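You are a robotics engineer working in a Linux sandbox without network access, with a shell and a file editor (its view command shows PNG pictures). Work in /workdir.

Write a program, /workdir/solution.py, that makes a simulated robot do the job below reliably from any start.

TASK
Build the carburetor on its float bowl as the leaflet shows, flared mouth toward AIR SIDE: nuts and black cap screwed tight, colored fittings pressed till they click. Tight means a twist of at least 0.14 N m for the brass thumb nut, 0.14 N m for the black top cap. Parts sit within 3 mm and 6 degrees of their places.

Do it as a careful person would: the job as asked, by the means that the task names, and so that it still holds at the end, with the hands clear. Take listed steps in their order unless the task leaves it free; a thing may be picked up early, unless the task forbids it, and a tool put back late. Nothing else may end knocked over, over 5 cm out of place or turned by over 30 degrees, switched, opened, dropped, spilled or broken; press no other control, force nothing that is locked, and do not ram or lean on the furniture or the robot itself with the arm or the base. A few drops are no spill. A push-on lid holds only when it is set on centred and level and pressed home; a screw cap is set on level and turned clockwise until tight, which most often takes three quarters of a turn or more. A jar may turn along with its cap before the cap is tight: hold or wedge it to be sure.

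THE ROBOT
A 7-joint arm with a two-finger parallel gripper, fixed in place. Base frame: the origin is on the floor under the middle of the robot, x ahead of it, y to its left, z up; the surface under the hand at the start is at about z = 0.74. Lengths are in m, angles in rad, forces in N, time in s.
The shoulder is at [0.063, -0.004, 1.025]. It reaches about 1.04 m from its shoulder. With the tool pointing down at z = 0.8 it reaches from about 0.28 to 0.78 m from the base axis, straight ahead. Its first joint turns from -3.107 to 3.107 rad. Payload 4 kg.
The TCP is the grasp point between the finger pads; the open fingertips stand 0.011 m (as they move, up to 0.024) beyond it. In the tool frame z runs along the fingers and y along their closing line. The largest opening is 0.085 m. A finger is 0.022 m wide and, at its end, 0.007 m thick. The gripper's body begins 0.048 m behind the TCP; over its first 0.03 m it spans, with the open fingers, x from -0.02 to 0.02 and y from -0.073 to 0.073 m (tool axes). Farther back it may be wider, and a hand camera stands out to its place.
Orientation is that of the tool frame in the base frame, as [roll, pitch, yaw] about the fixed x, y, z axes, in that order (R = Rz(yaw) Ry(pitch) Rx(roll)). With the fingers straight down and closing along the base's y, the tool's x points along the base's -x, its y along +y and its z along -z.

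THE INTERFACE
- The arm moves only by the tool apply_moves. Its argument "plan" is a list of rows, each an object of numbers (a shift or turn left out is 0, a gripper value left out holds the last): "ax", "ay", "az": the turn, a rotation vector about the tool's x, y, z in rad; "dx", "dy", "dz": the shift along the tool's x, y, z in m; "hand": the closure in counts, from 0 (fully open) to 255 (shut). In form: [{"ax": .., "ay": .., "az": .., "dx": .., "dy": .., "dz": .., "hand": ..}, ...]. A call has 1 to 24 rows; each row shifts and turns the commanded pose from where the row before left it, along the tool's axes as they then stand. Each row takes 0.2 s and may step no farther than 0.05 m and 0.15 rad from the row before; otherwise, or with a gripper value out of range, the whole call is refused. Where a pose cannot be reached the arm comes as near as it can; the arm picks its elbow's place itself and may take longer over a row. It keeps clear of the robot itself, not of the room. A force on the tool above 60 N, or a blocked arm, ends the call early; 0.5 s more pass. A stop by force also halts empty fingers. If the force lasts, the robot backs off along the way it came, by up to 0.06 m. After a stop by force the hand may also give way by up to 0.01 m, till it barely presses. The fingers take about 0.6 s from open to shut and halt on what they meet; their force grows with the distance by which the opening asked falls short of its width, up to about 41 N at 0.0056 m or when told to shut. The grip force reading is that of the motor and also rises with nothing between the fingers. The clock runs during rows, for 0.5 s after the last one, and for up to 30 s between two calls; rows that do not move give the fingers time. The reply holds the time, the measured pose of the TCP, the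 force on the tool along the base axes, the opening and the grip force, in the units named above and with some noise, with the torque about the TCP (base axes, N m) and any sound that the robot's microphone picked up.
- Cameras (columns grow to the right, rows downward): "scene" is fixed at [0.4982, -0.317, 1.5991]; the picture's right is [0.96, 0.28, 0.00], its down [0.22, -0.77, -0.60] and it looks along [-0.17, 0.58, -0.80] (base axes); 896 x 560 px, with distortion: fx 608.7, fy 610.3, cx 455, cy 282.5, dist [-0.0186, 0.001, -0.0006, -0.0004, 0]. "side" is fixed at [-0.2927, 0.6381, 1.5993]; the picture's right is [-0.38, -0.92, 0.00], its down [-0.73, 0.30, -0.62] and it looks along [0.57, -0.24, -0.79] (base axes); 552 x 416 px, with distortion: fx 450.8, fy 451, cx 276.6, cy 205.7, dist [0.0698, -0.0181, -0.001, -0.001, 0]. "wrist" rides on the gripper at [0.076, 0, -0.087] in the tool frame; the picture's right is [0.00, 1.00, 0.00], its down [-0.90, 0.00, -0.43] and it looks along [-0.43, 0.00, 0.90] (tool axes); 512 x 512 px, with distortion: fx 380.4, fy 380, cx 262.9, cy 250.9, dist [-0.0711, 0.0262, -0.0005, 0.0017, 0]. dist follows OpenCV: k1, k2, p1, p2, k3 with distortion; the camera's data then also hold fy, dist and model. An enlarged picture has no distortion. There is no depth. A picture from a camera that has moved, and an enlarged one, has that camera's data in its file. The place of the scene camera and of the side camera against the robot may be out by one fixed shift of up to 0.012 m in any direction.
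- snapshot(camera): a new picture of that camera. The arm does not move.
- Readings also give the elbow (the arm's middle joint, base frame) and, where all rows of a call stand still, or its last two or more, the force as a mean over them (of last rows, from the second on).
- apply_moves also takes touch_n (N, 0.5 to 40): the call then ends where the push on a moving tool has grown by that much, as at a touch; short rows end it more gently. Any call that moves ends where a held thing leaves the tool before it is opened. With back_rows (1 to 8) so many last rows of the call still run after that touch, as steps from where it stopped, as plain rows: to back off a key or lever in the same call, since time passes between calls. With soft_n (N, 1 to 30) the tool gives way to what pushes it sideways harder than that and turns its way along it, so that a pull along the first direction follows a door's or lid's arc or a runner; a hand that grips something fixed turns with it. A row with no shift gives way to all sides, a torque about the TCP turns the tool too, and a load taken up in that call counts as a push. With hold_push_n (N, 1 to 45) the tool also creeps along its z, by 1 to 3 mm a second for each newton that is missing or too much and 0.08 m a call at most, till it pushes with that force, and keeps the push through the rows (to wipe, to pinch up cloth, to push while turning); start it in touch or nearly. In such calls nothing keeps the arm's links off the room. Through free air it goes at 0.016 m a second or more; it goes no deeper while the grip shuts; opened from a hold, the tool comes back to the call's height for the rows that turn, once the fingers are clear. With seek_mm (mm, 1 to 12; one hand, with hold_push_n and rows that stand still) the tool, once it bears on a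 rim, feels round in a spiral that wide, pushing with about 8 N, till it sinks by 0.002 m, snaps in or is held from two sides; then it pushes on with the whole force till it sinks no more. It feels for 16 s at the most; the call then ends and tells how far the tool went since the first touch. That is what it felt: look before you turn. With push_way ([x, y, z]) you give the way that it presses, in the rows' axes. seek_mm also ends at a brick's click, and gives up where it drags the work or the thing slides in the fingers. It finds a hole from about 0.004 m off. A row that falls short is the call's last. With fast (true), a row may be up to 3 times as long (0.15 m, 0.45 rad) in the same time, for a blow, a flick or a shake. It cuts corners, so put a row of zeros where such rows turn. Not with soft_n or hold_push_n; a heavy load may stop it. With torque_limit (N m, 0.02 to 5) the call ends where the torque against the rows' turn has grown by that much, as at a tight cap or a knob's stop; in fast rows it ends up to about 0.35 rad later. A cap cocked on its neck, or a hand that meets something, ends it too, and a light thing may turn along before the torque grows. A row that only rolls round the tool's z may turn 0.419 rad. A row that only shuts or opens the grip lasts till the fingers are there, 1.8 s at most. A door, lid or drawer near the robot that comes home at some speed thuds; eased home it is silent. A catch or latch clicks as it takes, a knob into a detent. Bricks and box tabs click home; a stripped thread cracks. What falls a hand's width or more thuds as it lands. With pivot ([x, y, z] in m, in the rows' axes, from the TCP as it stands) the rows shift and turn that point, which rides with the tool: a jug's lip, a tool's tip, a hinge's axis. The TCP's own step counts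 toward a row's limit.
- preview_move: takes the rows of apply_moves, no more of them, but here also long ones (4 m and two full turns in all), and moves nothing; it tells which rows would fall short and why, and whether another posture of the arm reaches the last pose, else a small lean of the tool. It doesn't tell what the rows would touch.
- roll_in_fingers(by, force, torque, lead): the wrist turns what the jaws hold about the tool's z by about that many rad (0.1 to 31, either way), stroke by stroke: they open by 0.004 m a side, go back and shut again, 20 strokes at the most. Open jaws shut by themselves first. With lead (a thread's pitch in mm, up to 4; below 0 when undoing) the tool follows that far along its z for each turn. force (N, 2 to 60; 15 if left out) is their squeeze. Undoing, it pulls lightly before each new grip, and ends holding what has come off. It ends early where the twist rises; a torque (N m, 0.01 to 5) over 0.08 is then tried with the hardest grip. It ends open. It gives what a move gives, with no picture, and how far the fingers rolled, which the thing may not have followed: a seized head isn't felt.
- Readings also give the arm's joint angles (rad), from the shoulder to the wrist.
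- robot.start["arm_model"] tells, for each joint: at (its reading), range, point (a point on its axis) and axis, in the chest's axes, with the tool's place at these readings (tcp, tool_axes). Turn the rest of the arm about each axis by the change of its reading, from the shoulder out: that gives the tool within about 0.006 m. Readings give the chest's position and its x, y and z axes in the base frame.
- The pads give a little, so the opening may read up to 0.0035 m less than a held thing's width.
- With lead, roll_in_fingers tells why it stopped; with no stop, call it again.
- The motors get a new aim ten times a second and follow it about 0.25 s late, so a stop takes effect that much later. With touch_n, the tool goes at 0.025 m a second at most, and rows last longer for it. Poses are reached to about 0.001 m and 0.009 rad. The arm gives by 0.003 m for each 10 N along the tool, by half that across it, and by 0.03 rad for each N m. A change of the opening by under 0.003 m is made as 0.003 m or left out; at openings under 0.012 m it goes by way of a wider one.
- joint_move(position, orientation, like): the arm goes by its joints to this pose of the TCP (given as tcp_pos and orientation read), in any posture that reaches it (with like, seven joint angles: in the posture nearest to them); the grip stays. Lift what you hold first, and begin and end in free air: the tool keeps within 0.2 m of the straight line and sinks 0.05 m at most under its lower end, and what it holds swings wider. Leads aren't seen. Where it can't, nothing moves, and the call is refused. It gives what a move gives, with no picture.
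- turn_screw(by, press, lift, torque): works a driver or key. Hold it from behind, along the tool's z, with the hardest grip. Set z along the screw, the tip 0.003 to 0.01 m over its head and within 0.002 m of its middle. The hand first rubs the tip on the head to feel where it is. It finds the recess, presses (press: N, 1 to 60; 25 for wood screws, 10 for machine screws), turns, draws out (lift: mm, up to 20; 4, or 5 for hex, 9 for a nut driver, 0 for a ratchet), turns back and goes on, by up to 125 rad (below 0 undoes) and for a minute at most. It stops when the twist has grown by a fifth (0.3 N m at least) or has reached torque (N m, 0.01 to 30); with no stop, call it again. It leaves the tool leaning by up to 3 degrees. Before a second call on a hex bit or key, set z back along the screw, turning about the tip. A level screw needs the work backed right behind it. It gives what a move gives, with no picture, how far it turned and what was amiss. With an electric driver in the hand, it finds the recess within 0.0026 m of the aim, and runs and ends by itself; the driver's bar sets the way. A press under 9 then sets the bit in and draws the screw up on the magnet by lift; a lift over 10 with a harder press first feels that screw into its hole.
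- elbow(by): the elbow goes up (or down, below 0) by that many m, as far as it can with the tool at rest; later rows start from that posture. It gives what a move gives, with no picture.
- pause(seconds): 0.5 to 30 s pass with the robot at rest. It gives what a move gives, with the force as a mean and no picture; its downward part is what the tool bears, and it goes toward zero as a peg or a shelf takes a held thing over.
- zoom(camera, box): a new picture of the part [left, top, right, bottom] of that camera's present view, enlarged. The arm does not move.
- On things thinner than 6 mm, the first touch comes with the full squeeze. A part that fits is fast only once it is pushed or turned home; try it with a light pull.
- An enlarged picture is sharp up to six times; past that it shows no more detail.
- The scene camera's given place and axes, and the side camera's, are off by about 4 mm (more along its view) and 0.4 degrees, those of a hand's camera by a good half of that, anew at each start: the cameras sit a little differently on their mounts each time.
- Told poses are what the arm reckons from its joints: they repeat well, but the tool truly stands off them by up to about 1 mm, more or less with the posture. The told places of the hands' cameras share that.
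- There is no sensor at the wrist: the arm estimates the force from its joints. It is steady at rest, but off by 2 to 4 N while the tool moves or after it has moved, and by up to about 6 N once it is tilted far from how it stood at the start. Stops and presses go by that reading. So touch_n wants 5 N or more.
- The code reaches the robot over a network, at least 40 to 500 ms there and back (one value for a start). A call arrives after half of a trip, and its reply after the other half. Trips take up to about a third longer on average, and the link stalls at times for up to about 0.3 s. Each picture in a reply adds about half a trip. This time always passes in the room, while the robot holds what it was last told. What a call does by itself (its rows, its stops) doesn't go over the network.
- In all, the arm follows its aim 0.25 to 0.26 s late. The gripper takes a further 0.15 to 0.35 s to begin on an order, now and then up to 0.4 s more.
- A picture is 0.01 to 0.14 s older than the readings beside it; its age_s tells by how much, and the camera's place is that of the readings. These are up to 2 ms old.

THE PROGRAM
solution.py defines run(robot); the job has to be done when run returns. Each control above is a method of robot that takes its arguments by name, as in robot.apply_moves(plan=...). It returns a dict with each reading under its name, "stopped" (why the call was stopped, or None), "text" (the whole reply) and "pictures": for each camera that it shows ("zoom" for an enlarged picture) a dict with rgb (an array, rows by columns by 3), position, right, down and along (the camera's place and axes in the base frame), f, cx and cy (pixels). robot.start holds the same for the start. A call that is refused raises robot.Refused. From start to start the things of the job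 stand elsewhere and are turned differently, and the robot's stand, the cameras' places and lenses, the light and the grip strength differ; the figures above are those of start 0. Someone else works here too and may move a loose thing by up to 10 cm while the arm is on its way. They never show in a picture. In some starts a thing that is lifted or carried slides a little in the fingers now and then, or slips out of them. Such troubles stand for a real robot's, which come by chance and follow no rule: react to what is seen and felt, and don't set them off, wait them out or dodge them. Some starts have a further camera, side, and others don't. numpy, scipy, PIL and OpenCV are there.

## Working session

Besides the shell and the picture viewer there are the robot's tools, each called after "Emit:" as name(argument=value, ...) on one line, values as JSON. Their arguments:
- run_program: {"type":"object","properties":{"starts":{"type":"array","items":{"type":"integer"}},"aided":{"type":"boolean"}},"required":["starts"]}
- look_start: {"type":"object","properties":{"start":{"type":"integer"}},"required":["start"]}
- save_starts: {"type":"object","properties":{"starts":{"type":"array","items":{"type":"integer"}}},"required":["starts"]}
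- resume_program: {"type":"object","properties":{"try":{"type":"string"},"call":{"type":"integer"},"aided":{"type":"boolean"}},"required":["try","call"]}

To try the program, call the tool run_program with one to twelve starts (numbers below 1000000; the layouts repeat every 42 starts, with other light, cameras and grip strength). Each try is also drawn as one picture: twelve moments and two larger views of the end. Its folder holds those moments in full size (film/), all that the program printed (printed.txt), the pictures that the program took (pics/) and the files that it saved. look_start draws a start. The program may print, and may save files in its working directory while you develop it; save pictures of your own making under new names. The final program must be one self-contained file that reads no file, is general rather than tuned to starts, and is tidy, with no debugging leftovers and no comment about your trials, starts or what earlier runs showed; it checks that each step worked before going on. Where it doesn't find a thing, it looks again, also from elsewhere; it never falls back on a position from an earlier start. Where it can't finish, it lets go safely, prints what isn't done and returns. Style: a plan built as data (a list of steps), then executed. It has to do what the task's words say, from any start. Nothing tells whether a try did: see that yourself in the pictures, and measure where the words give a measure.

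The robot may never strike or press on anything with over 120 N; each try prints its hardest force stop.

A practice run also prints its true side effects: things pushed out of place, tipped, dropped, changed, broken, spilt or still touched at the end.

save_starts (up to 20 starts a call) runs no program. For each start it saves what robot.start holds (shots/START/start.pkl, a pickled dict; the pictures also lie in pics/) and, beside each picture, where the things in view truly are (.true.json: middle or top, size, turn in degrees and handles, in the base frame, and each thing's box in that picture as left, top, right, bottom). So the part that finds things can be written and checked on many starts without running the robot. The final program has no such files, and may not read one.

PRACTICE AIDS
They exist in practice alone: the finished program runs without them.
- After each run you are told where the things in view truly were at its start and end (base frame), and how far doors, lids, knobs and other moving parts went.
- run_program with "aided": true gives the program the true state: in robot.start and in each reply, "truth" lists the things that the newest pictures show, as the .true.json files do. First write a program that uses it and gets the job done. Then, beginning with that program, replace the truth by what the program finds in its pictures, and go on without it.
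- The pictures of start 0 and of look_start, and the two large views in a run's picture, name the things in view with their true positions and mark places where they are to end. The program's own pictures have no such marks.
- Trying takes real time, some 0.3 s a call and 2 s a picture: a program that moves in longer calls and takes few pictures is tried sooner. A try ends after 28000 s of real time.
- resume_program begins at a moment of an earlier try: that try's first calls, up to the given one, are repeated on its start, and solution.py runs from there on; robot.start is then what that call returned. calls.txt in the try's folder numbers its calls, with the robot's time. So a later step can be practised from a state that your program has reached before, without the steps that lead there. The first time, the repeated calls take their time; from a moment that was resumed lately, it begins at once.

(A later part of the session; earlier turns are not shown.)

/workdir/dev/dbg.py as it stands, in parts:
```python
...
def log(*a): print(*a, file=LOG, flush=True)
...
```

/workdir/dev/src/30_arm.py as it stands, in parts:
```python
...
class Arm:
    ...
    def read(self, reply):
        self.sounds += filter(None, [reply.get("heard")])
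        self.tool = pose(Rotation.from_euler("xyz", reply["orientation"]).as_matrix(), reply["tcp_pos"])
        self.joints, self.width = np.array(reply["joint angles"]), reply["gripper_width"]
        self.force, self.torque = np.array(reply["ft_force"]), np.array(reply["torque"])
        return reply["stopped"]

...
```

```bash
cd /workdir; cat dev/slips.py | head -20; python3 dev/slips.py 03 2>&1 | tail -20 | cut -c1-170; python3 - <<'EOF'
import glob,re
for d in sorted(glob.glob('/workdir/runs/032_*')):
    t=open(d+'/log.txt').read(); steps=re.split(r'^== ',t,flags=re.M)[1:]; o=[]
    for s in steps:
        n=int(s.split()[0])
        if n in (6,7,8,13): o.append('%d:%s'%(n,','.join(re.findall(r"'heard': '([^']*)'",s)) or 'NONE'))
        if n in (4,5,12): o.append('%d:[%s]'%(n,' '.join(x[-2:] for x in re.findall(r'^# twist (\S+)',s,re.M)[-5:])))
    other=[(s.split()[0],h) for s in steps if int(s.split()[0]) not in (6,7,8,13) for h in re.findall(r"'heard': '([^']*)'",s)]
    print(d[-2:],' '.join(o),other)
for d in ('032_start29','031_start23','031_start25','030_start20'):
    print(d,re.findall(r'# truth brass jet needle.*',open('/workdir/runs/'+d+'/log.txt').read()))
EOF
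```

```text
import re,glob,sys,numpy as np
for d in sorted(glob.glob('/workdir/runs/%s*'%sys.argv[1]),key=lambda d:int(d.split('start')[1])):
    L=open(d+'/log.txt').read().split('\n'); step=None; n=0; said=0
    for i,l in enumerate(L):
        if l.startswith('=='): step=' '.join(l.split()[1:4]); said=0
        m=re.match(r'  (\d+) ',l)
        if m: n=int(m[1])
        if l.startswith('# grasp'): said=0; first=None
        if l.startswith('# hold'):
            v=[float(x) for x in re.findall(r'-?\d+\.?\d*',l)]; e=L[i+1] if 'err' in L[i+1] else ''
            ev=[float(x) for x in re.findall(r'-?\d+\.?\d*',e)]
            first=first or v[0]
            bad=v[0]<.6 or v[0]<.75*first or np.linalg.norm(v[1:4])>2 or np.linalg.norm(v[4:])>3.5 or ev and (np.linalg.norm(np.array(ev[:3])+(0,0,1.2))>3 or abs(ev[3]-ev[4])>3)
            if bad and said<2: said+=1; print(d.split('start')[1],step,n+1,'%.2f'%first,l[7:],e[4:])
46 7 blue choke 974 0.86 0.86 [-0.2  0.4 -0.5  0.   0.3 -0.2] err [ 1.9 -2.5 -0.7] tilt 92/92 !!
46 13 red boot 1004 0.99 0.98 [-0.   0.6 -0.6  0.  -0.1 -0.1] err [ 2.5 -2.1 -0.4] tilt 90/90 !!
46 13 red boot 1006 0.99 0.97 [-0.1  0.6 -0.6  0.  -0.  -0.1] err [ 2.7 -3.1 -1. ] tilt 90/90 !!
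47 0 first float 57 1.00 0.97 [ 0.7  0.5  3.   0.1  1.  -0.2] err [-0.1 -1.1 -1.8] tilt 0/1 
47 3 body over 153 0.84 0.84 [-0.6  0.3  7.   0.1  1.   3.5] err [-0.1 -1.  -2.3] tilt 1/2 !!
47 7 blue choke 730 0.51 0.51 [ 0.4  0.4  0.2 -0.  -0.3  0. ] err [ 2.1 -0.8 -1.7] tilt 92/92 !!
47 8 yellow vent 789 0.80 0.80 [-0.2 -0.  -0.4  0.2  0.2 -0. ] err [-0.1 -1.4 -0.6] tilt 1/5 
47 8 yellow vent 793 0.80 0.90 [-0.3  0.1 -0.4  0.3  0.4 -0. ] err [ 0.9 -1.  -0.7] tilt 0/4 
47 13 red boot 976 0.98 0.98 [-0.   0.5 -0.4  0.  -0.  -0. ] err [-2.4 -2.1 -0.6] tilt 90/90 !!
48 7 blue choke 623 0.60 0.60 [ 0.3  0.2  0.1  0.  -0.4  0. ] err [-2.8  3.  -0.3] tilt 92/92 !!
55 7 blue choke 755 0.49 0.49 [ 0.2 -0.2 -0.  -0.  -0.3 -0. ] err [-2.8 -1.5 -1.6] tilt 93/92 !!
55 7 blue choke 759 0.49 0.93 [ 0.3 -0.2 -0.1  0.1 -0.7  0.1] err [-0.8  1.   1.7] tilt 0/1 
60 5 second thumb 423 1.00 1.00 [ 0.2 -0.2 -0.   0.   0.2  0. ] err [-2.5  1.4 -0.1] tilt 0/1 !!
60 5 second thumb 425 1.00 0.98 [ 0.1 -0.2 -0.   0.   0.1  0. ] err [-2.7  1.1 -0. ] tilt 0/0 !!
60 12 black cap 829 0.96 0.95 [ 0.4 -0.1  2.7 -0.  -0.1 -0. ] err [-2.   0.2  0.6] tilt 1/1 
60 13 red boot 908 1.00 1.00 [ 0.  -0.2 -0.1  0.  -0.2 -0.1] err [1.1 2.6 0.9] tilt 90/90 !!
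61 2 gasket over 143 0.88 0.94 [-0.2  0.   6.3 -0.   0.2  0.2] err [ 0.6 -0.9 -2.9] tilt 0/0 !!
61 13 red boot 852 0.85 0.90 [ 0.   0.1  0.4 -0.   0.1 -0. ] err [-1.6 -2.2 -2.5] tilt 90/91 !!
61 13 red boot 872 0.82 0.82 [ 0.3  0.2  0.1 -0.  -0.5 -0. ] err [-2.6 -2.3 -1.9] tilt 91/90 !!
63 12 black cap 1024 0.95 0.73 [ 0.2 -0.1  3.3  0.1  0.6 -0. ] err [-0.8  0.6  1.4] tilt 1/1 
28 4:[24 21 21] 5:[14 26 14 22 17] 6:snap 7:snap 8:snap 12:[04 34 31 27] 13:snap []
29 4:[04 34 15 30 17] 5:[02 17 26 08 22] 6:snap 7:snap 8:snap 12:[11 50 42 36] 13:snap []
42 4:[15 16 03 22 17] 5:[05 23 10 16 15] 6:snap 7:snap 8:snap 12:[05 30 53 27] 13:snap []
43 4:[12 16 16 01 41] 5:[05 19 05 26 30] 6:snap 7:snap 8:snap 12:[06 42 43 37] 13:snap []
44 4:[15 14 28 26 21] 5:[13 13 25 16 35] 6:snap 7:snap 8:snap 12:[16 04 29 39 43] 13:snap []
45 4:[11 14 22 18 16] 5:[12 16 15 28 22] 6:snap 7:snap 8:snap 12:[00 46 43 34] 13:snap []
46 4:[04 26 29 11 26] 5:[04 22 18 01 35] 6:snap 7:snap 8:snap 12:[06 53 45 50] 13:snap []
47 4:[10 20 18 04 23] 5:[12 26 17 23] 6:snap 7:snap 8:snap 12:[07 18 22 45] 13:snap []
48 4:[31 26 24] 5:[17 21 11 21] 6:snap 7:snap 8:snap 12:[03 34 39 30] 13:snap []
50 4:[11 12 21 22 19] 5:[15 19 10 18 21] 6:snap 7:snap 8:snap 12:[20 26 36] 13:snap []
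60 4:[32 23 32] 5:[17 21 18] 6:snap 7:snap 8:snap 12:[02 05 35 45 49] 13:snap []
65 4:[28 19 23] 5:[10 14 17 38 34] 6:snap 7:snap 8:snap 12:[04 10 18 19 27] 13:snap []
032_start29 ['# truth brass jet needle [0.6 0.8] z [65, 131] tilt 0']
031_start23 ['# truth brass jet needle [-1.1 -0.4] z [65, 131] tilt 0']
031_start25 ['# truth brass jet needle [-0.6  1.1] z [65, 131] tilt 0']
030_start20 ['# truth brass jet needle [-0.4  1.3] z [65, 131] tilt 0']
```

```bash
cd /workdir; cat dev/exp/nut5.py; echo ----; cat dev/tw.py; echo ----; ls -d runs/02[0-9]_* | tr '\n' ' '; echo; python3 - <<'EOF'
import glob,re,numpy as np
for d in sorted(glob.glob('/workdir/runs/03[012]_*')):
    t=open(d+'/log.txt').read(); steps=re.split(r'^== ',t,flags=re.M)[1:]; o=[]
    for s in steps:
        if int(s.split()[0]) in (4,5):
            tw=[float(x) for x in re.findall(r'^# twist (\S+)',s,re.M)]
            g=[int(x) for x in re.findall(r' g=(\d+)',s)[-40:]]
            if tw: o.append('g%d n%d %s'%(max(g),len(tw),' '.join('%2d'%(100*x) for x in tw)))
    if '032' in d or 'start15' in d: print(d[-11:],' | '.join(o))
EOF
```

```text
def nutz(b, part, seat):
    aim = b.arm.aim; v = b.camera.look(put(seat, ball(.02 * Z, .03))); off = (v.tool - aim)[:3, 3] / MM
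    res = []
    for dz in (0, 3, 6):
        T, m = fit(part.kind.shape, raised(seat, dz * MM), [v], (.3, .3, 5, .3, .3, 0), screens=b.screens(part))
        res.append((round(float(m), 2), round(float((T - seat)[2, 3] / MM), 2)))
    t = [t for t in TAP.truth if t['name'].split()[-1] == part.kind.name.split()[-1] and norm(np.array(t['centre'][:2]) - seat[:2, 3]) < .01]
    log('# nut', max(res), [(x['foot_top_z'][0], x['yaw'], x['tilt']) for x in t], 'hand', (v.tool - seat)[:3, 3] / MM, 'yaw %.1f' % (heading_of(v.tool[:3, 0]) / DEG))
    return max(res)[1] * MM

def experiment(self):
    arm, part, seat = self.arm, self.held, self.seat_
    arm.jaws(self.grip + 7 * MM); nutz(self, part, seat)
    first, angle = self.planner.arc(arm.aim, self.grip, Space(self.scene, part), 2 * MM)
    first = pose(pointing(heading_of(first[:3, 0])), (*seat[:2, 3], seat[2, 3] + 39 * MM))
    arm.slide(first); arm.jaws(0)
    for k in range(24):
        arm.follow([first @ turned(Z, .5 * DEG * (k + 1))] * 3)
        log('# yaw lag %.2f' % (wrap(heading_of(arm.tool[:3, 0]) - heading_of(arm.aim[:3, 0])) / DEG), arm.torque * 100, arm.joints[6])
    arm.jaws(self.grip + 7 * MM); nutz(self, part, seat)
    arm.slide(first)
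    for k in range(12):
        arm.follow([first @ turned(Z, .5 * DEG * (k + 1))] * 3)
        log('# free yaw lag %.2f' % (wrap(heading_of(arm.tool[:3, 0]) - heading_of(arm.aim[:3, 0])) / DEG), arm.torque * 100, arm.joints[6])
    arm.slide(first); arm.jaws(0)
    for k in range(10):
        arm.follow([raised(first, 2 * MM * (k + 1))] * 3)
        log('# pull', arm.force)
----
import re,glob,sys,numpy as np
for d in sorted(glob.glob('/workdir/runs/%s*'%sys.argv[1]),key=lambda d:int(d.split('start')[1])):
    L=open(d+'/log.txt').read().split('\n'); step=None; out={}; prev=None; st=False; fine=False
    for l in L:
        if l.startswith('=='): step=int(l.split()[1])
        m=re.search(r'tz=(\S+) w=(\S+) g=(\d+)',l)
        if not m or step not in (4,5,12): continue
        tz=float(m[1])
        if 'torque_limit' in l: prev=tz; st='torque grew' in l; fine=False
        elif "'hand'" in l:
            if prev is not None: out.setdefault(step,[]).append(('f' if fine else '!' if st else '')+'%d'%round(100*(prev-tz)))
            prev=None
        elif prev is not None: prev=tz; fine=True
    for k,v in out.items(): print(d.split('start')[1],k,' '.join(v[:48]))
----
runs/020_start0 runs/021_start0 runs/022_start0 runs/023_start0 runs/024_start1 runs/024_start2 runs/024_start3 runs/024_start4 runs/025_start0 runs/026_start1 runs/026_start10 runs/026_start11 runs/026_start13 runs/026_start14 runs/026_start2 runs/026_start3 runs/026_start4 runs/026_start5 runs/026_start6 runs/026_start8 runs/026_start9 runs/027_start2 runs/028_start9 runs/029_start2 
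030_start15 g38 n3 17 22 30 | g38 n19  3  4  4 25 24 10 13 18  4 15  7 28 15  1 10 12 19 22 31
032_start28 g43 n3 24 21 21 | g43 n9 14 13  3 21 14 26 14 22 17
032_start29 g40 n5  4 34 15 30 17 | g40 n9 28 20  9  1  2 17 26  8 22
032_start42 g36 n17 13 13  7  6 20 12  6 10 11 18 14 10 15 16  3 22 17 | g36 n12 23 14 11 11 18 20 10  5 23 10 16 15
032_start43 g34 n7  9  3 12 16 16 -1 41 | g41 n11  3 13  8 31 22  8  5 19  5 26 30
032_start44 g39 n13 13 22 31 13 -1 24 12 19 15 14 28 26 21 | g38 n9 32 27  7 14 13 13 25 16 35
032_start45 g34 n12 28 12 18 12 16  8 16 11 14 22 18 16 | g32 n10 14  0 16 18 15 12 16 15 28 22
032_start46 g24 n8 21 15  6 -4 26 28 11 26 | g25 n9 16 25  8 14  4 22 18 -1 35
032_start47 g28 n9  5 17 10 -6 10 20 18  4 23 | g28 n4 12 26 17 23
032_start48 g38 n3 31 26 24 | g38 n4 17 21 11 21
032_start50 g38 n11 14 22 13  8 18 16 11 12 21 22 19 | g38 n6  0 15 19 10 18 21
032_start60 g38 n3 32 23 32 | g38 n3 17 21 18
032_start65 g31 n3 28 19 23 | g34 n9 21 13 14 19 10 14 17 38 34
```

```bash
cd /workdir; wc -l dev/src/*.py; cat dev/src/80_builder.py
```

```text
  256 dev/src/10_geometry.py
  123 dev/src/20_shapes.py
  115 dev/src/25_kinds.py
  149 dev/src/30_arm.py
  192 dev/src/40_view.py
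  226 dev/src/50_scene.py
  316 dev/src/60_planner.py
  261 dev/src/70_finder.py
  302 dev/src/80_builder.py
 1940 total


# ------------------------------------------------------------------ the work

TOUCH, HARDEST_PRESS, TIGHT = 6, 50, 0.14
SEATED = np.array([3 * MM, 6 * DEG, 5.5 * DEG])
FEELING_ROUND = np.vstack([np.zeros((2, 3)), 1.2 * MM * circle(Z, 5), 2.4 * MM * circle(Z, 8)])


class Builder(Finder):
    """Carries out the steps of the plan."""

    def __init__(self, robot):
        super().__init__(robot)
        self.gripped, self.plainness = None, 1.0

    def measure_hold(self, view):
        """Measure how the held part sits in the fingers, in which it may have slid down or swung."""
        part, across = self.held, view.tool[:3, 1]
        down = unit(across[2] * across - Z)
        axes, pads = np.c_[np.cross(across, down), across, down], put(view.tool, (fingertip(self.grip) - 5 * MM) * Z)
        expected = view.tool @ inv(self.gripped)
        spins = part.kind is BODY
        part.pose, met = fit(part.kind.shape, expected, [view], (0.6, 0.5, 2, 0.5, 1.2, 0.5 + 2 * spins), axes)
        needed = max(met + 0.15, 0.8 * self.plainness)
        slips = product((0, 3, 7, 12), (0, -8, 8, -20, 20), (0, -5, 5) if spins else (0,))
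        for slid, angle, turn in slips if met < 0.8 * self.plainness else ():
            guess = shift(slid * MM * down) @ about(pads, across, angle * DEG) @ expected @ turned(Z, turn * DEG)
            T, share = fit(part.kind.shape, guess, [view], (1.5, 0.5, 3, 1, 6, 1 + 2 * spins), axes)
            if share - 0.004 * abs(angle) > needed:
                part.pose, met, needed = T, share, share
        self.hold = inv(part.pose) @ view.tool
        change = untwist(inv(expected) @ part.pose)
        self.note("hold", round(float(met), 2), untwist(inv(view.tool) @ part.pose @ self.gripped) / np.repeat((MM, DEG), 3))
        if norm(change[:3]) > 2 * MM or norm(change[3:]) > 3 * DEG:
            self.gripped = self.hold

    def pick(self, thing, grasp):
        arm = self.arm
        self.spread(grasp.width + SPARE)
        self.travel(backed(thing.pose @ grasp.pose, HOVER))
        self.confirm(thing)
        self.moved(arm.slide(backed(thing.pose @ grasp.pose, 0.6 * HOVER)))
        for _ in range(2):
            if not arm.slide(thing.pose @ grasp.pose, 3 * MM, touch_n=TOUCH):
                break
        self.plainness = self.confirm(thing)
        off = put(inv(arm.tool), thing.middle) - put(inv(grasp.pose), thing.kind.shape.middle)
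        self.note("off", off / MM)
        if norm(off) > 4 * MM:
            raise Lost(f"the fingers did not get round the {thing.kind.name}")
        arm.jaws(grasp.width - grasp.give - thing.kind.squeeze * MM)
        if not -grasp.give - 5 * MM < arm.width - grasp.width < 5 * MM:
            arm.jaws(grasp.width + SPARE)
            raise Lost(f"the fingers missed the {thing.kind.name}")
        self.held, self.grip = thing, arm.width
        self.hold = self.gripped = shift(grasp.pose[:3, :3] @ (off * (-1, 0, -1))) @ grasp.pose
        for T in self.planner.way_out(thing, arm.aim):
            self.moved(arm.slide(T, 6 * MM))
        self.measure_hold(self.camera.look(thing.corners))

    def line_up(self, place):
        """Bring the held part just over its place; gives its pose there, and how far over that it is to be let go."""
        part, space = self.held, Space(self.scene, self.held)
        ways = (self.planner.delivery(replace(place, drop=place.drop + more * MM), self.hold, self.grip, space, margin * MM)
                for margin, more in ((2, 0), (0.8, 0), (0.8, 2), (0, 2)))
        seat, height = next(filter(None, ways), (None, None))
        if seat is None:
            raise Trouble(f"there is no room to put the {part.kind.name} in its place")
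        self.travel(raised(seat @ self.hold, place.entry + 15 * MM))
        planned = seat
        for gap in (4 * MM, 2 * MM):
            view = self.camera.look(np.vstack([part.corners, ball(seat[:3, 3] + place.entry * Z, 30 * MM)]))
            self.measure_hold(view)
            if place.onto:
                known = place.onto.pose
                met = self.measure(place.onto, [view], 0.6, (1.5, 1, 0.7, 0.5))
                seat, place.onto.pose = place.onto.pose @ inv(known) @ planned, known
                self.note("onto", round(float(met), 2), (seat - planned)[:3, 3] / MM)
            self.moved(self.arm.slide(raised(seat @ self.hold, place.entry + gap), 5 * MM))
        return seat, height

    def over(self, seat):
        """How far the held part is over its seat."""
        return (self.arm.tool @ inv(self.hold) - seat)[2, 3]

    def lower(self, place):
        """Bring the held part down into its place, feeling round for it if it catches; gives its pose there."""
        arm = self.arm
        seat, height = self.line_up(place)
        for tried, aside in enumerate(FEELING_ROUND):
            def tool(over):
                return shift(aside) @ raised(seat @ self.hold, over)

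            if tried:
                self.moved(arm.slide(raised(arm.tool, 5 * MM)))
                self.measure_hold(self.camera.look(self.held.corners))
                self.moved(arm.slide(tool(self.over(seat))))
            for push, aim in ((TOUCH, height or -2 * MM), (2 * TOUCH, height - 7 * MM)):
                arm.slide(tool(aim), 1.5 * MM, touch_n=push)
                self.moved(None)
                self.note("over", self.over(seat) / MM)
                if self.over(seat) < max(height, place.stop) + 2.5 * MM:
                    if push > TOUCH:
                        arm.slide(tool(max(self.over(seat), height)))
                    return seat
        raise Trouble(f"the {self.held.kind.name} does not go into its place")

    def let_go(self, T):
        arm, part = self.arm, self.held
        arm.jaws(self.grip + 8 * MM)
        part.pose, part.score, self.held = T, 1, None
        self.moved(arm.slide(backed(arm.aim, 45 * MM), 8 * MM))

    def set_aside(self):
        """Put the held part down on a free spot of the table, at rest if it can be, else as it hangs in the fingers."""
        arm, part, shape = self.arm, self.held, self.held.kind.shape
        self.moved(arm.slide(raised(arm.aim, 0.07)))
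        spots, space = self.planner.free_spots(part, 0.55), Space(self.scene, part)
        places = [Place(shift(spot) @ AROUND @ rest, drop=MM) for rest, spot in product(part.kind.rests, spots)]
        for spot in spots:
            T = pose(pointing(arm.outward(spot))) @ inv(self.hold)
            low = min(lowest(shape, T), lowest(hand_shape(self.grip + 7 * MM), T @ self.hold) - MM)
            places.append(Place((shift(spot - np.r_[put(T, shape.middle)[:2], low]) @ T)[None], drop=MM))
        for place in places:
            if self.planner.delivery(place, self.hold, self.grip, space, MM):
                return self.let_go(self.lower(place))

    def press(self, part):
        """Push a fitting home with the tips of the shut fingers, harder and harder till it clicks."""
        arm = self.arm
        arm.jaws(0)
        T = self.planner.fingertips_on(part)
        self.travel(raised(T, 15 * MM))
        idle = arm.force[2]
        arm.slide(raised(T, -3 * MM), 1.5 * MM, touch_n=TOUCH)
        for _ in range(16):
            push, off = arm.force[2] - idle, (arm.tool - T)[:3, 3]
            self.note("pressed", off / MM, arm.force, arm.sounds)
            if self.clicked() or push > HARDEST_PRESS or norm(off[:2]) > 3 * MM or off[2] < -4 * MM:
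                break
            if arm.follow([shift((*-off[:2], -3.5 * MM)) @ arm.aim]):
                break
        self.moved(arm.follow(straight(arm.aim, T, 8 * MM) + straight(T, raised(T, 45 * MM), 15 * MM)))
        return self.clicked() or push > HARDEST_PRESS

    def clicked(self):
        return any(word in str(self.arm.sounds) for word in ("snap", "click"))

    def let_twist(self):
        """Turn on a little, open the fingers and turn on again; gives the torque that went with the grip."""
        arm, torques = self.arm, []
        for number, angle in enumerate((10, 3, 3, 1, 1, 1)):
            if number == 3:
                arm.jaws(self.grip + 7 * MM)
            arm.follow([arm.aim @ turned(Z, angle * DEG)])
            torques.append(arm.torque[2])
        self.note("twist", np.mean(torques[:3]) - np.mean(torques[3:]), np.array(torques) * 100)
        return np.mean(torques[:3]) - np.mean(torques[3:])

    def screw(self, seat, pitch):
        """Turn the held part home, stroke by stroke, till the twist has been felt three times; tells whether it was."""
        arm, part, hold, space = self.arm, self.held, self.hold, Space(self.scene, self.held)
        grip = part.kind.grips[0]
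        deep = pose(pointing(0), ((grip.zone[1] - grip.bite - 1) * MM + fingertip(self.grip)) * Z)
        arc = self.planner.arc(seat @ hold, self.grip, space, 2 * MM)[1] - 5 * DEG
        start, full_arc = self.planner.arc(seat @ deep, self.grip, space, 2 * MM)
        first = height = self.over(seat)
        felt = []
        while True:
            nearly_home = height < pitch * arc / (2 * np.pi) + 0.5 * MM
            angle = arc - 19 * DEG * nearly_home
            starting, height = height > first - MM, max(height - pitch * angle / (2 * np.pi), 0)
            low = raised(seat, height - (1.5 if starting else 0.4) * MM)
            turns = np.linspace(0, angle, 2 + int(angle / (0.14 if starting else 0.3)))
            arm.follow([low @ turned(Z, -turn) @ hold for turn in turns], torque_limit=0.4)
            if nearly_home:
                felt.append(self.let_twist() > TIGHT + 0.01)
                if sum(felt[-4:]) == 3 or len(felt) == 30:
                    return sum(felt) >= 3
            else:
                arm.jaws(self.grip + 7 * MM)
            hold, arc = inv(seat) @ start, full_arc - 5 * DEG
            arm.roll_back(raised(seat, height) @ hold)
            arm.jaws(self.grip - part.kind.squeeze * MM if len(felt) < 10 else 0)
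            self.moved(None)

    def square_up(self, part, seat):
        """Push on a float's inner face with the edges of both fingertips, which turns it square on its pin."""
        arm, opening, lean = self.arm, 20 * MM, 32 * DEG
        out = unit((seat - self.scene.the(BOWL).pose)[:3, 3] * (1, 1, 0))
        along, across = -np.cos(lean) * Z - np.sin(lean) * out, np.cos(lean) * out - np.sin(lean) * Z
        edge = seat[:3, 3] + (FLOAT.shape.top - 3 * MM) * Z - 15.5 * MM * out
        point = edge - fingertip(opening) * along - 11 * MM * across
        space = Space(self.scene, part)
        tools = [pose(np.c_[x, np.cross(along, x), along], point) for x in (across, -across)]
        tools = [T for T in tools if space.clear([raised(T, 8 * MM), raised(T, 35 * MM)], hand_shape(opening), 2 * MM) and arm.reaches(T)[0]]
        if tools:
            T = tools[arm.solve(tools)[1].argmin()]
            self.spread(opening)
            self.travel(raised(T, 35 * MM))
            self.moved(arm.slide(raised(T, 6 * MM)))
            arm.slide(T, MM, touch_n=1.5 * TOUCH)
            arm.slide(shift(4 * MM * out) @ arm.aim, 0.7 * MM, touch_n=1.5 * TOUCH)
            self.note("squared", (arm.tool - T)[:3, 3] @ out / MM, (arm.tool - T)[2, 3] / MM, arm.force)
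            self.moved(arm.follow([raised(T, MM), raised(T, 8 * MM), raised(T, 35 * MM)]))

    def inspect(self, part, seat, count):
        """Measure a part that should be on its seat, in so many further views.

        Gives how far its top is off, how far it leans and how far it is turned, or inf if it does not show there.
        """
        kind, top = part.kind, shift(part.kind.shape.top * Z)
        views = [self.camera.look(part.corners)] + (self.views_of(part.corners, count, 0.18 + kind.shape.reach) if count else [])
        play = 0.7 if len(views) == 1 else 2
        fits = [fit(kind.shape, raised(seat, height * MM) @ turned(Z, turn * DEG), views,
                    (play, play, 3, 2 * play, 2 * play, 6 * bool(kind.sides)), screens=self.screens(part)) + (height,)
                for height, turn in product((0, 4, 8, 14, 20), (0, -7, 7) if kind is FLOAT else (0,))]
        part.pose, met, _ = max(fits, key=lambda entry: entry[1] - 0.005 * entry[2])
        off = untwist(inv(seat @ top) @ part.pose @ top)
        self.note("check", round(float(met), 2), off / np.repeat((MM, DEG), 3))
        return np.array([norm(off[:3]), norm(off[3:5]), abs(off[5])]) if met > 0.5 else np.full(3, np.inf)

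    def mount(self, step, place):
        """Put the held part in its place and fasten it; tells whether it then sits there."""
        part, fast = self.held, False
        self.arm.sounds.clear()
        seat = self.lower(place)
        if step.way == "screw":
            fast = self.screw(seat, step.pitch * MM)
        self.let_go(seat)
        if step.way == "press":
            fast = self.clicked() or self.press(part) or self.press(part)
        allowed = 2 * SEATED if fast else SEATED
        off = self.inspect(part, seat, 2 * (step.kind in (FLOAT, BODY)))
        for _ in range(3 * (step.way == "square")):
            if off[0] < 2 * allowed[0] and off[2] > 2.5 * DEG:
                self.square_up(part, seat)
                off = self.inspect(part, seat, 2)
        if (off > allowed).any():
            part.pose = seat
            off = self.inspect(part, seat, 3)
        if (off > allowed).any():
            return False
        part.pose, part.loose = part.pose if step.kind is BODY else seat, False
        if step.way in ("screw", "press") and not fast:
            print(f"Not sure that this is fast: {step.name}")
        return True

    def do(self, step):
        """Bring a part to its seat, by way of other places if it has to be taken anew; after trouble, begin again."""
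        part, troubles = None, 0
        for _ in range(16):
            try:
                part = self.find(step.kind, part)
                move = self.planner.next_move(part, step)
                if not move:
                    raise (Hopeless if troubles > 1 else Trouble)(f"there is no room to take the {step.kind.name}")
                grasp, place = move
                self.note("grasp", grasp.key, grasp.give)
                self.pick(part, grasp)
                if not place.onto or place.onto.kind is not step.onto:
                    self.let_go(self.lower(place))
                elif self.mount(step, place):
                    return
                else:
                    raise Trouble(f"the {step.kind.name} does not sit in its place")
            except Hopeless:
                raise
            except Trouble as trouble:
                print(f"{step.name}: {trouble}")
                self.note("trouble", trouble)
                troubles += 1
                self.free_hand()
                if troubles == 8 or self.held:
                    break
        raise Trouble(f"the {step.kind.name} could not be mounted")

    def free_hand(self):
        """Put down what the hand holds, and draw it back."""
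        for _ in range(3):
            with suppress(Trouble):
                if self.held:
                    self.set_aside()
        self.arm.slide(backed(self.arm.aim, 45 * MM), 10 * MM)

    def stand_clear(self):
        self.free_hand()
        with suppress(Trouble):
            self.travel(pose(pointing(self.heading), 0.42 * level(self.heading) + (self.scene.table + 0.33) * Z))


def run(robot):
    builder, left = Builder(robot), list(PLAN)
    try:
        builder.survey()
        while left:
            builder.do(left[0])
            print(f"Done: {left.pop(0).name}")
    except (Trouble, robot.Refused) as trouble:
        print(f"Stopped: {trouble}. Not done: {'; '.join(step.name for step in left)}.")
    builder.stand_clear()
```

```bash
cd /workdir; cat dev/mk.py; cat dev/exp/nut5.py; ls dev dev/exp; ls runs | tail -20
```

```text
"mk.py [-r RUN STEP] [-l LAST] [-x extra.py]"
import sys,glob,base64,pickle,zlib
a=sys.argv[1:]; src=''.join(open(f).read() for f in sorted(glob.glob('/workdir/dev/src/*.py')))
state,first,last='',0,99
if '-r' in a:
    i=a.index('-r'); run=glob.glob('/workdir/runs/%s*'%a[i+1])[0]; first=int(a[i+2]) if a[i+2].isdigit() else 0; raw=open(run+('/step%02d.state'%first if a[i+2].isdigit() else '/%s.state'%a[i+2]),'rb').read(); state=base64.b64encode(raw).decode()
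    print(run,'call',pickle.loads(zlib.decompress(raw))['n'])
if '-l' in a: last=int(a[a.index('-l')+1])
extra=open(a[a.index('-x')+1]).read() if '-x' in a else ''
open('/workdir/solution.py','w').write(src+'\n'+extra+open('/workdir/dev/dbg.py').read()+'SKIP = [%s]\n'%(a[a.index('-s')+1] if '-s' in a else '')+'FIRST, LAST, STATE = %d, %d, %r\n'%(first,last,state))
def nutz(b, part, seat):
    aim = b.arm.aim; v = b.camera.look(put(seat, ball(.02 * Z, .03))); off = (v.tool - aim)[:3, 3] / MM
    res = []
    for dz in (0, 3, 6):
        T, m = fit(part.kind.shape, raised(seat, dz * MM), [v], (.3, .3, 5, .3, .3, 0), screens=b.screens(part))
        res.append((round(float(m), 2), round(float((T - seat)[2, 3] / MM), 2)))
    t = [t for t in TAP.truth if t['name'].split()[-1] == part.kind.name.split()[-1] and norm(np.array(t['centre'][:2]) - seat[:2, 3]) < .01]
    log('# nut', max(res), [(x['foot_top_z'][0], x['yaw'], x['tilt']) for x in t], 'hand', (v.tool - seat)[:3, 3] / MM, 'yaw %.1f' % (heading_of(v.tool[:3, 0]) / DEG))
    return max(res)[1] * MM

def experiment(self):
    arm, part, seat = self.arm, self.held, self.seat_
    arm.jaws(self.grip + 7 * MM); nutz(self, part, seat)
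    first, angle = self.planner.arc(arm.aim, self.grip, Space(self.scene, part), 2 * MM)
    first = pose(pointing(heading_of(first[:3, 0])), (*seat[:2, 3], seat[2, 3] + 39 * MM))
    arm.slide(first); arm.jaws(0)
    for k in range(24):
        arm.follow([first @ turned(Z, .5 * DEG * (k + 1))] * 3)
        log('# yaw lag %.2f' % (wrap(heading_of(arm.tool[:3, 0]) - heading_of(arm.aim[:3, 0])) / DEG), arm.torque * 100, arm.joints[6])
    arm.jaws(self.grip + 7 * MM); nutz(self, part, seat)
    arm.slide(first)
    for k in range(12):
        arm.follow([first @ turned(Z, .5 * DEG * (k + 1))] * 3)
        log('# free yaw lag %.2f' % (wrap(heading_of(arm.tool[:3, 0]) - heading_of(arm.aim[:3, 0])) / DEG), arm.torque * 100, arm.joints[6])
    arm.slide(first); arm.jaws(0)
    for k in range(10):
        arm.follow([raised(first, 2 * MM * (k + 1))] * 3)
        log('# pull', arm.force)
dev:
a.png
b.png
b1.py
b2.py
base0.py
bowlfit.pkl
br.sh
c1.py
c2.py
colours.pkl
d1.py
d2.py
d3.py
d4.py
d5.py
dbg.py
dims.py
exp
g1.py
g2.py
g3.py
g4.py
h1.py
h2.py
kin0.py
lib.py
mk.py
mont.py
o1.txt
o2.txt
ortho.py
ov.py
p1.py
p2.py
p3.py
rec_026_start10.pkl
rec_026_start11.pkl
rec_026_start13.pkl
rec_026_start14.pkl
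rec_030_start12.pkl
rec_030_start15.pkl
rec_030_start16.pkl
rec_030_start17.pkl
rec_030_start18.pkl
rec_030_start19.pkl
rec_030_start20.pkl
rec_030_start21.pkl
rec_030_start22.pkl
rec_030_start26.pkl
rec_030_start27.pkl
rec_030_start7.pkl
rec_031_start23.pkl
rec_031_start24.pkl
rec_031_start25.pkl
rec_031_start28.pkl
rec_031_start29.pkl
rec_031_start46.pkl
rec_031_start55.pkl
rec_031_start56.pkl
rec_031_start61.pkl
rec_031_start63.pkl
rec_031_start64.pkl
rl.py
s1.py
s2.py
s3.py
s4.py
s5.py
s6.py
s7.py
sheet.py
sheet0.png
sheet1.png
sheet2.png
slips.py
src
src_026
sub.py
t1.py
t2.py
t3.py
t4.py
tri.py
truth.py
tw.py
v1.py
vis0.py

dev/exp:
data1.py
grip1.py
model1.py
model2.py
mv1.py
nut1.py
nut2.py
nut3.py
nut4.py
nut5.py
rel1.py
sq1.py
step1.py
step2.py
031_start29
031_start46
031_start55
031_start56
031_start60
031_start61
031_start63
031_start64
032_start28
032_start29
032_start42
032_start43
032_start44
032_start45
032_start46
032_start47
032_start48
032_start50
032_start60
032_start65
```

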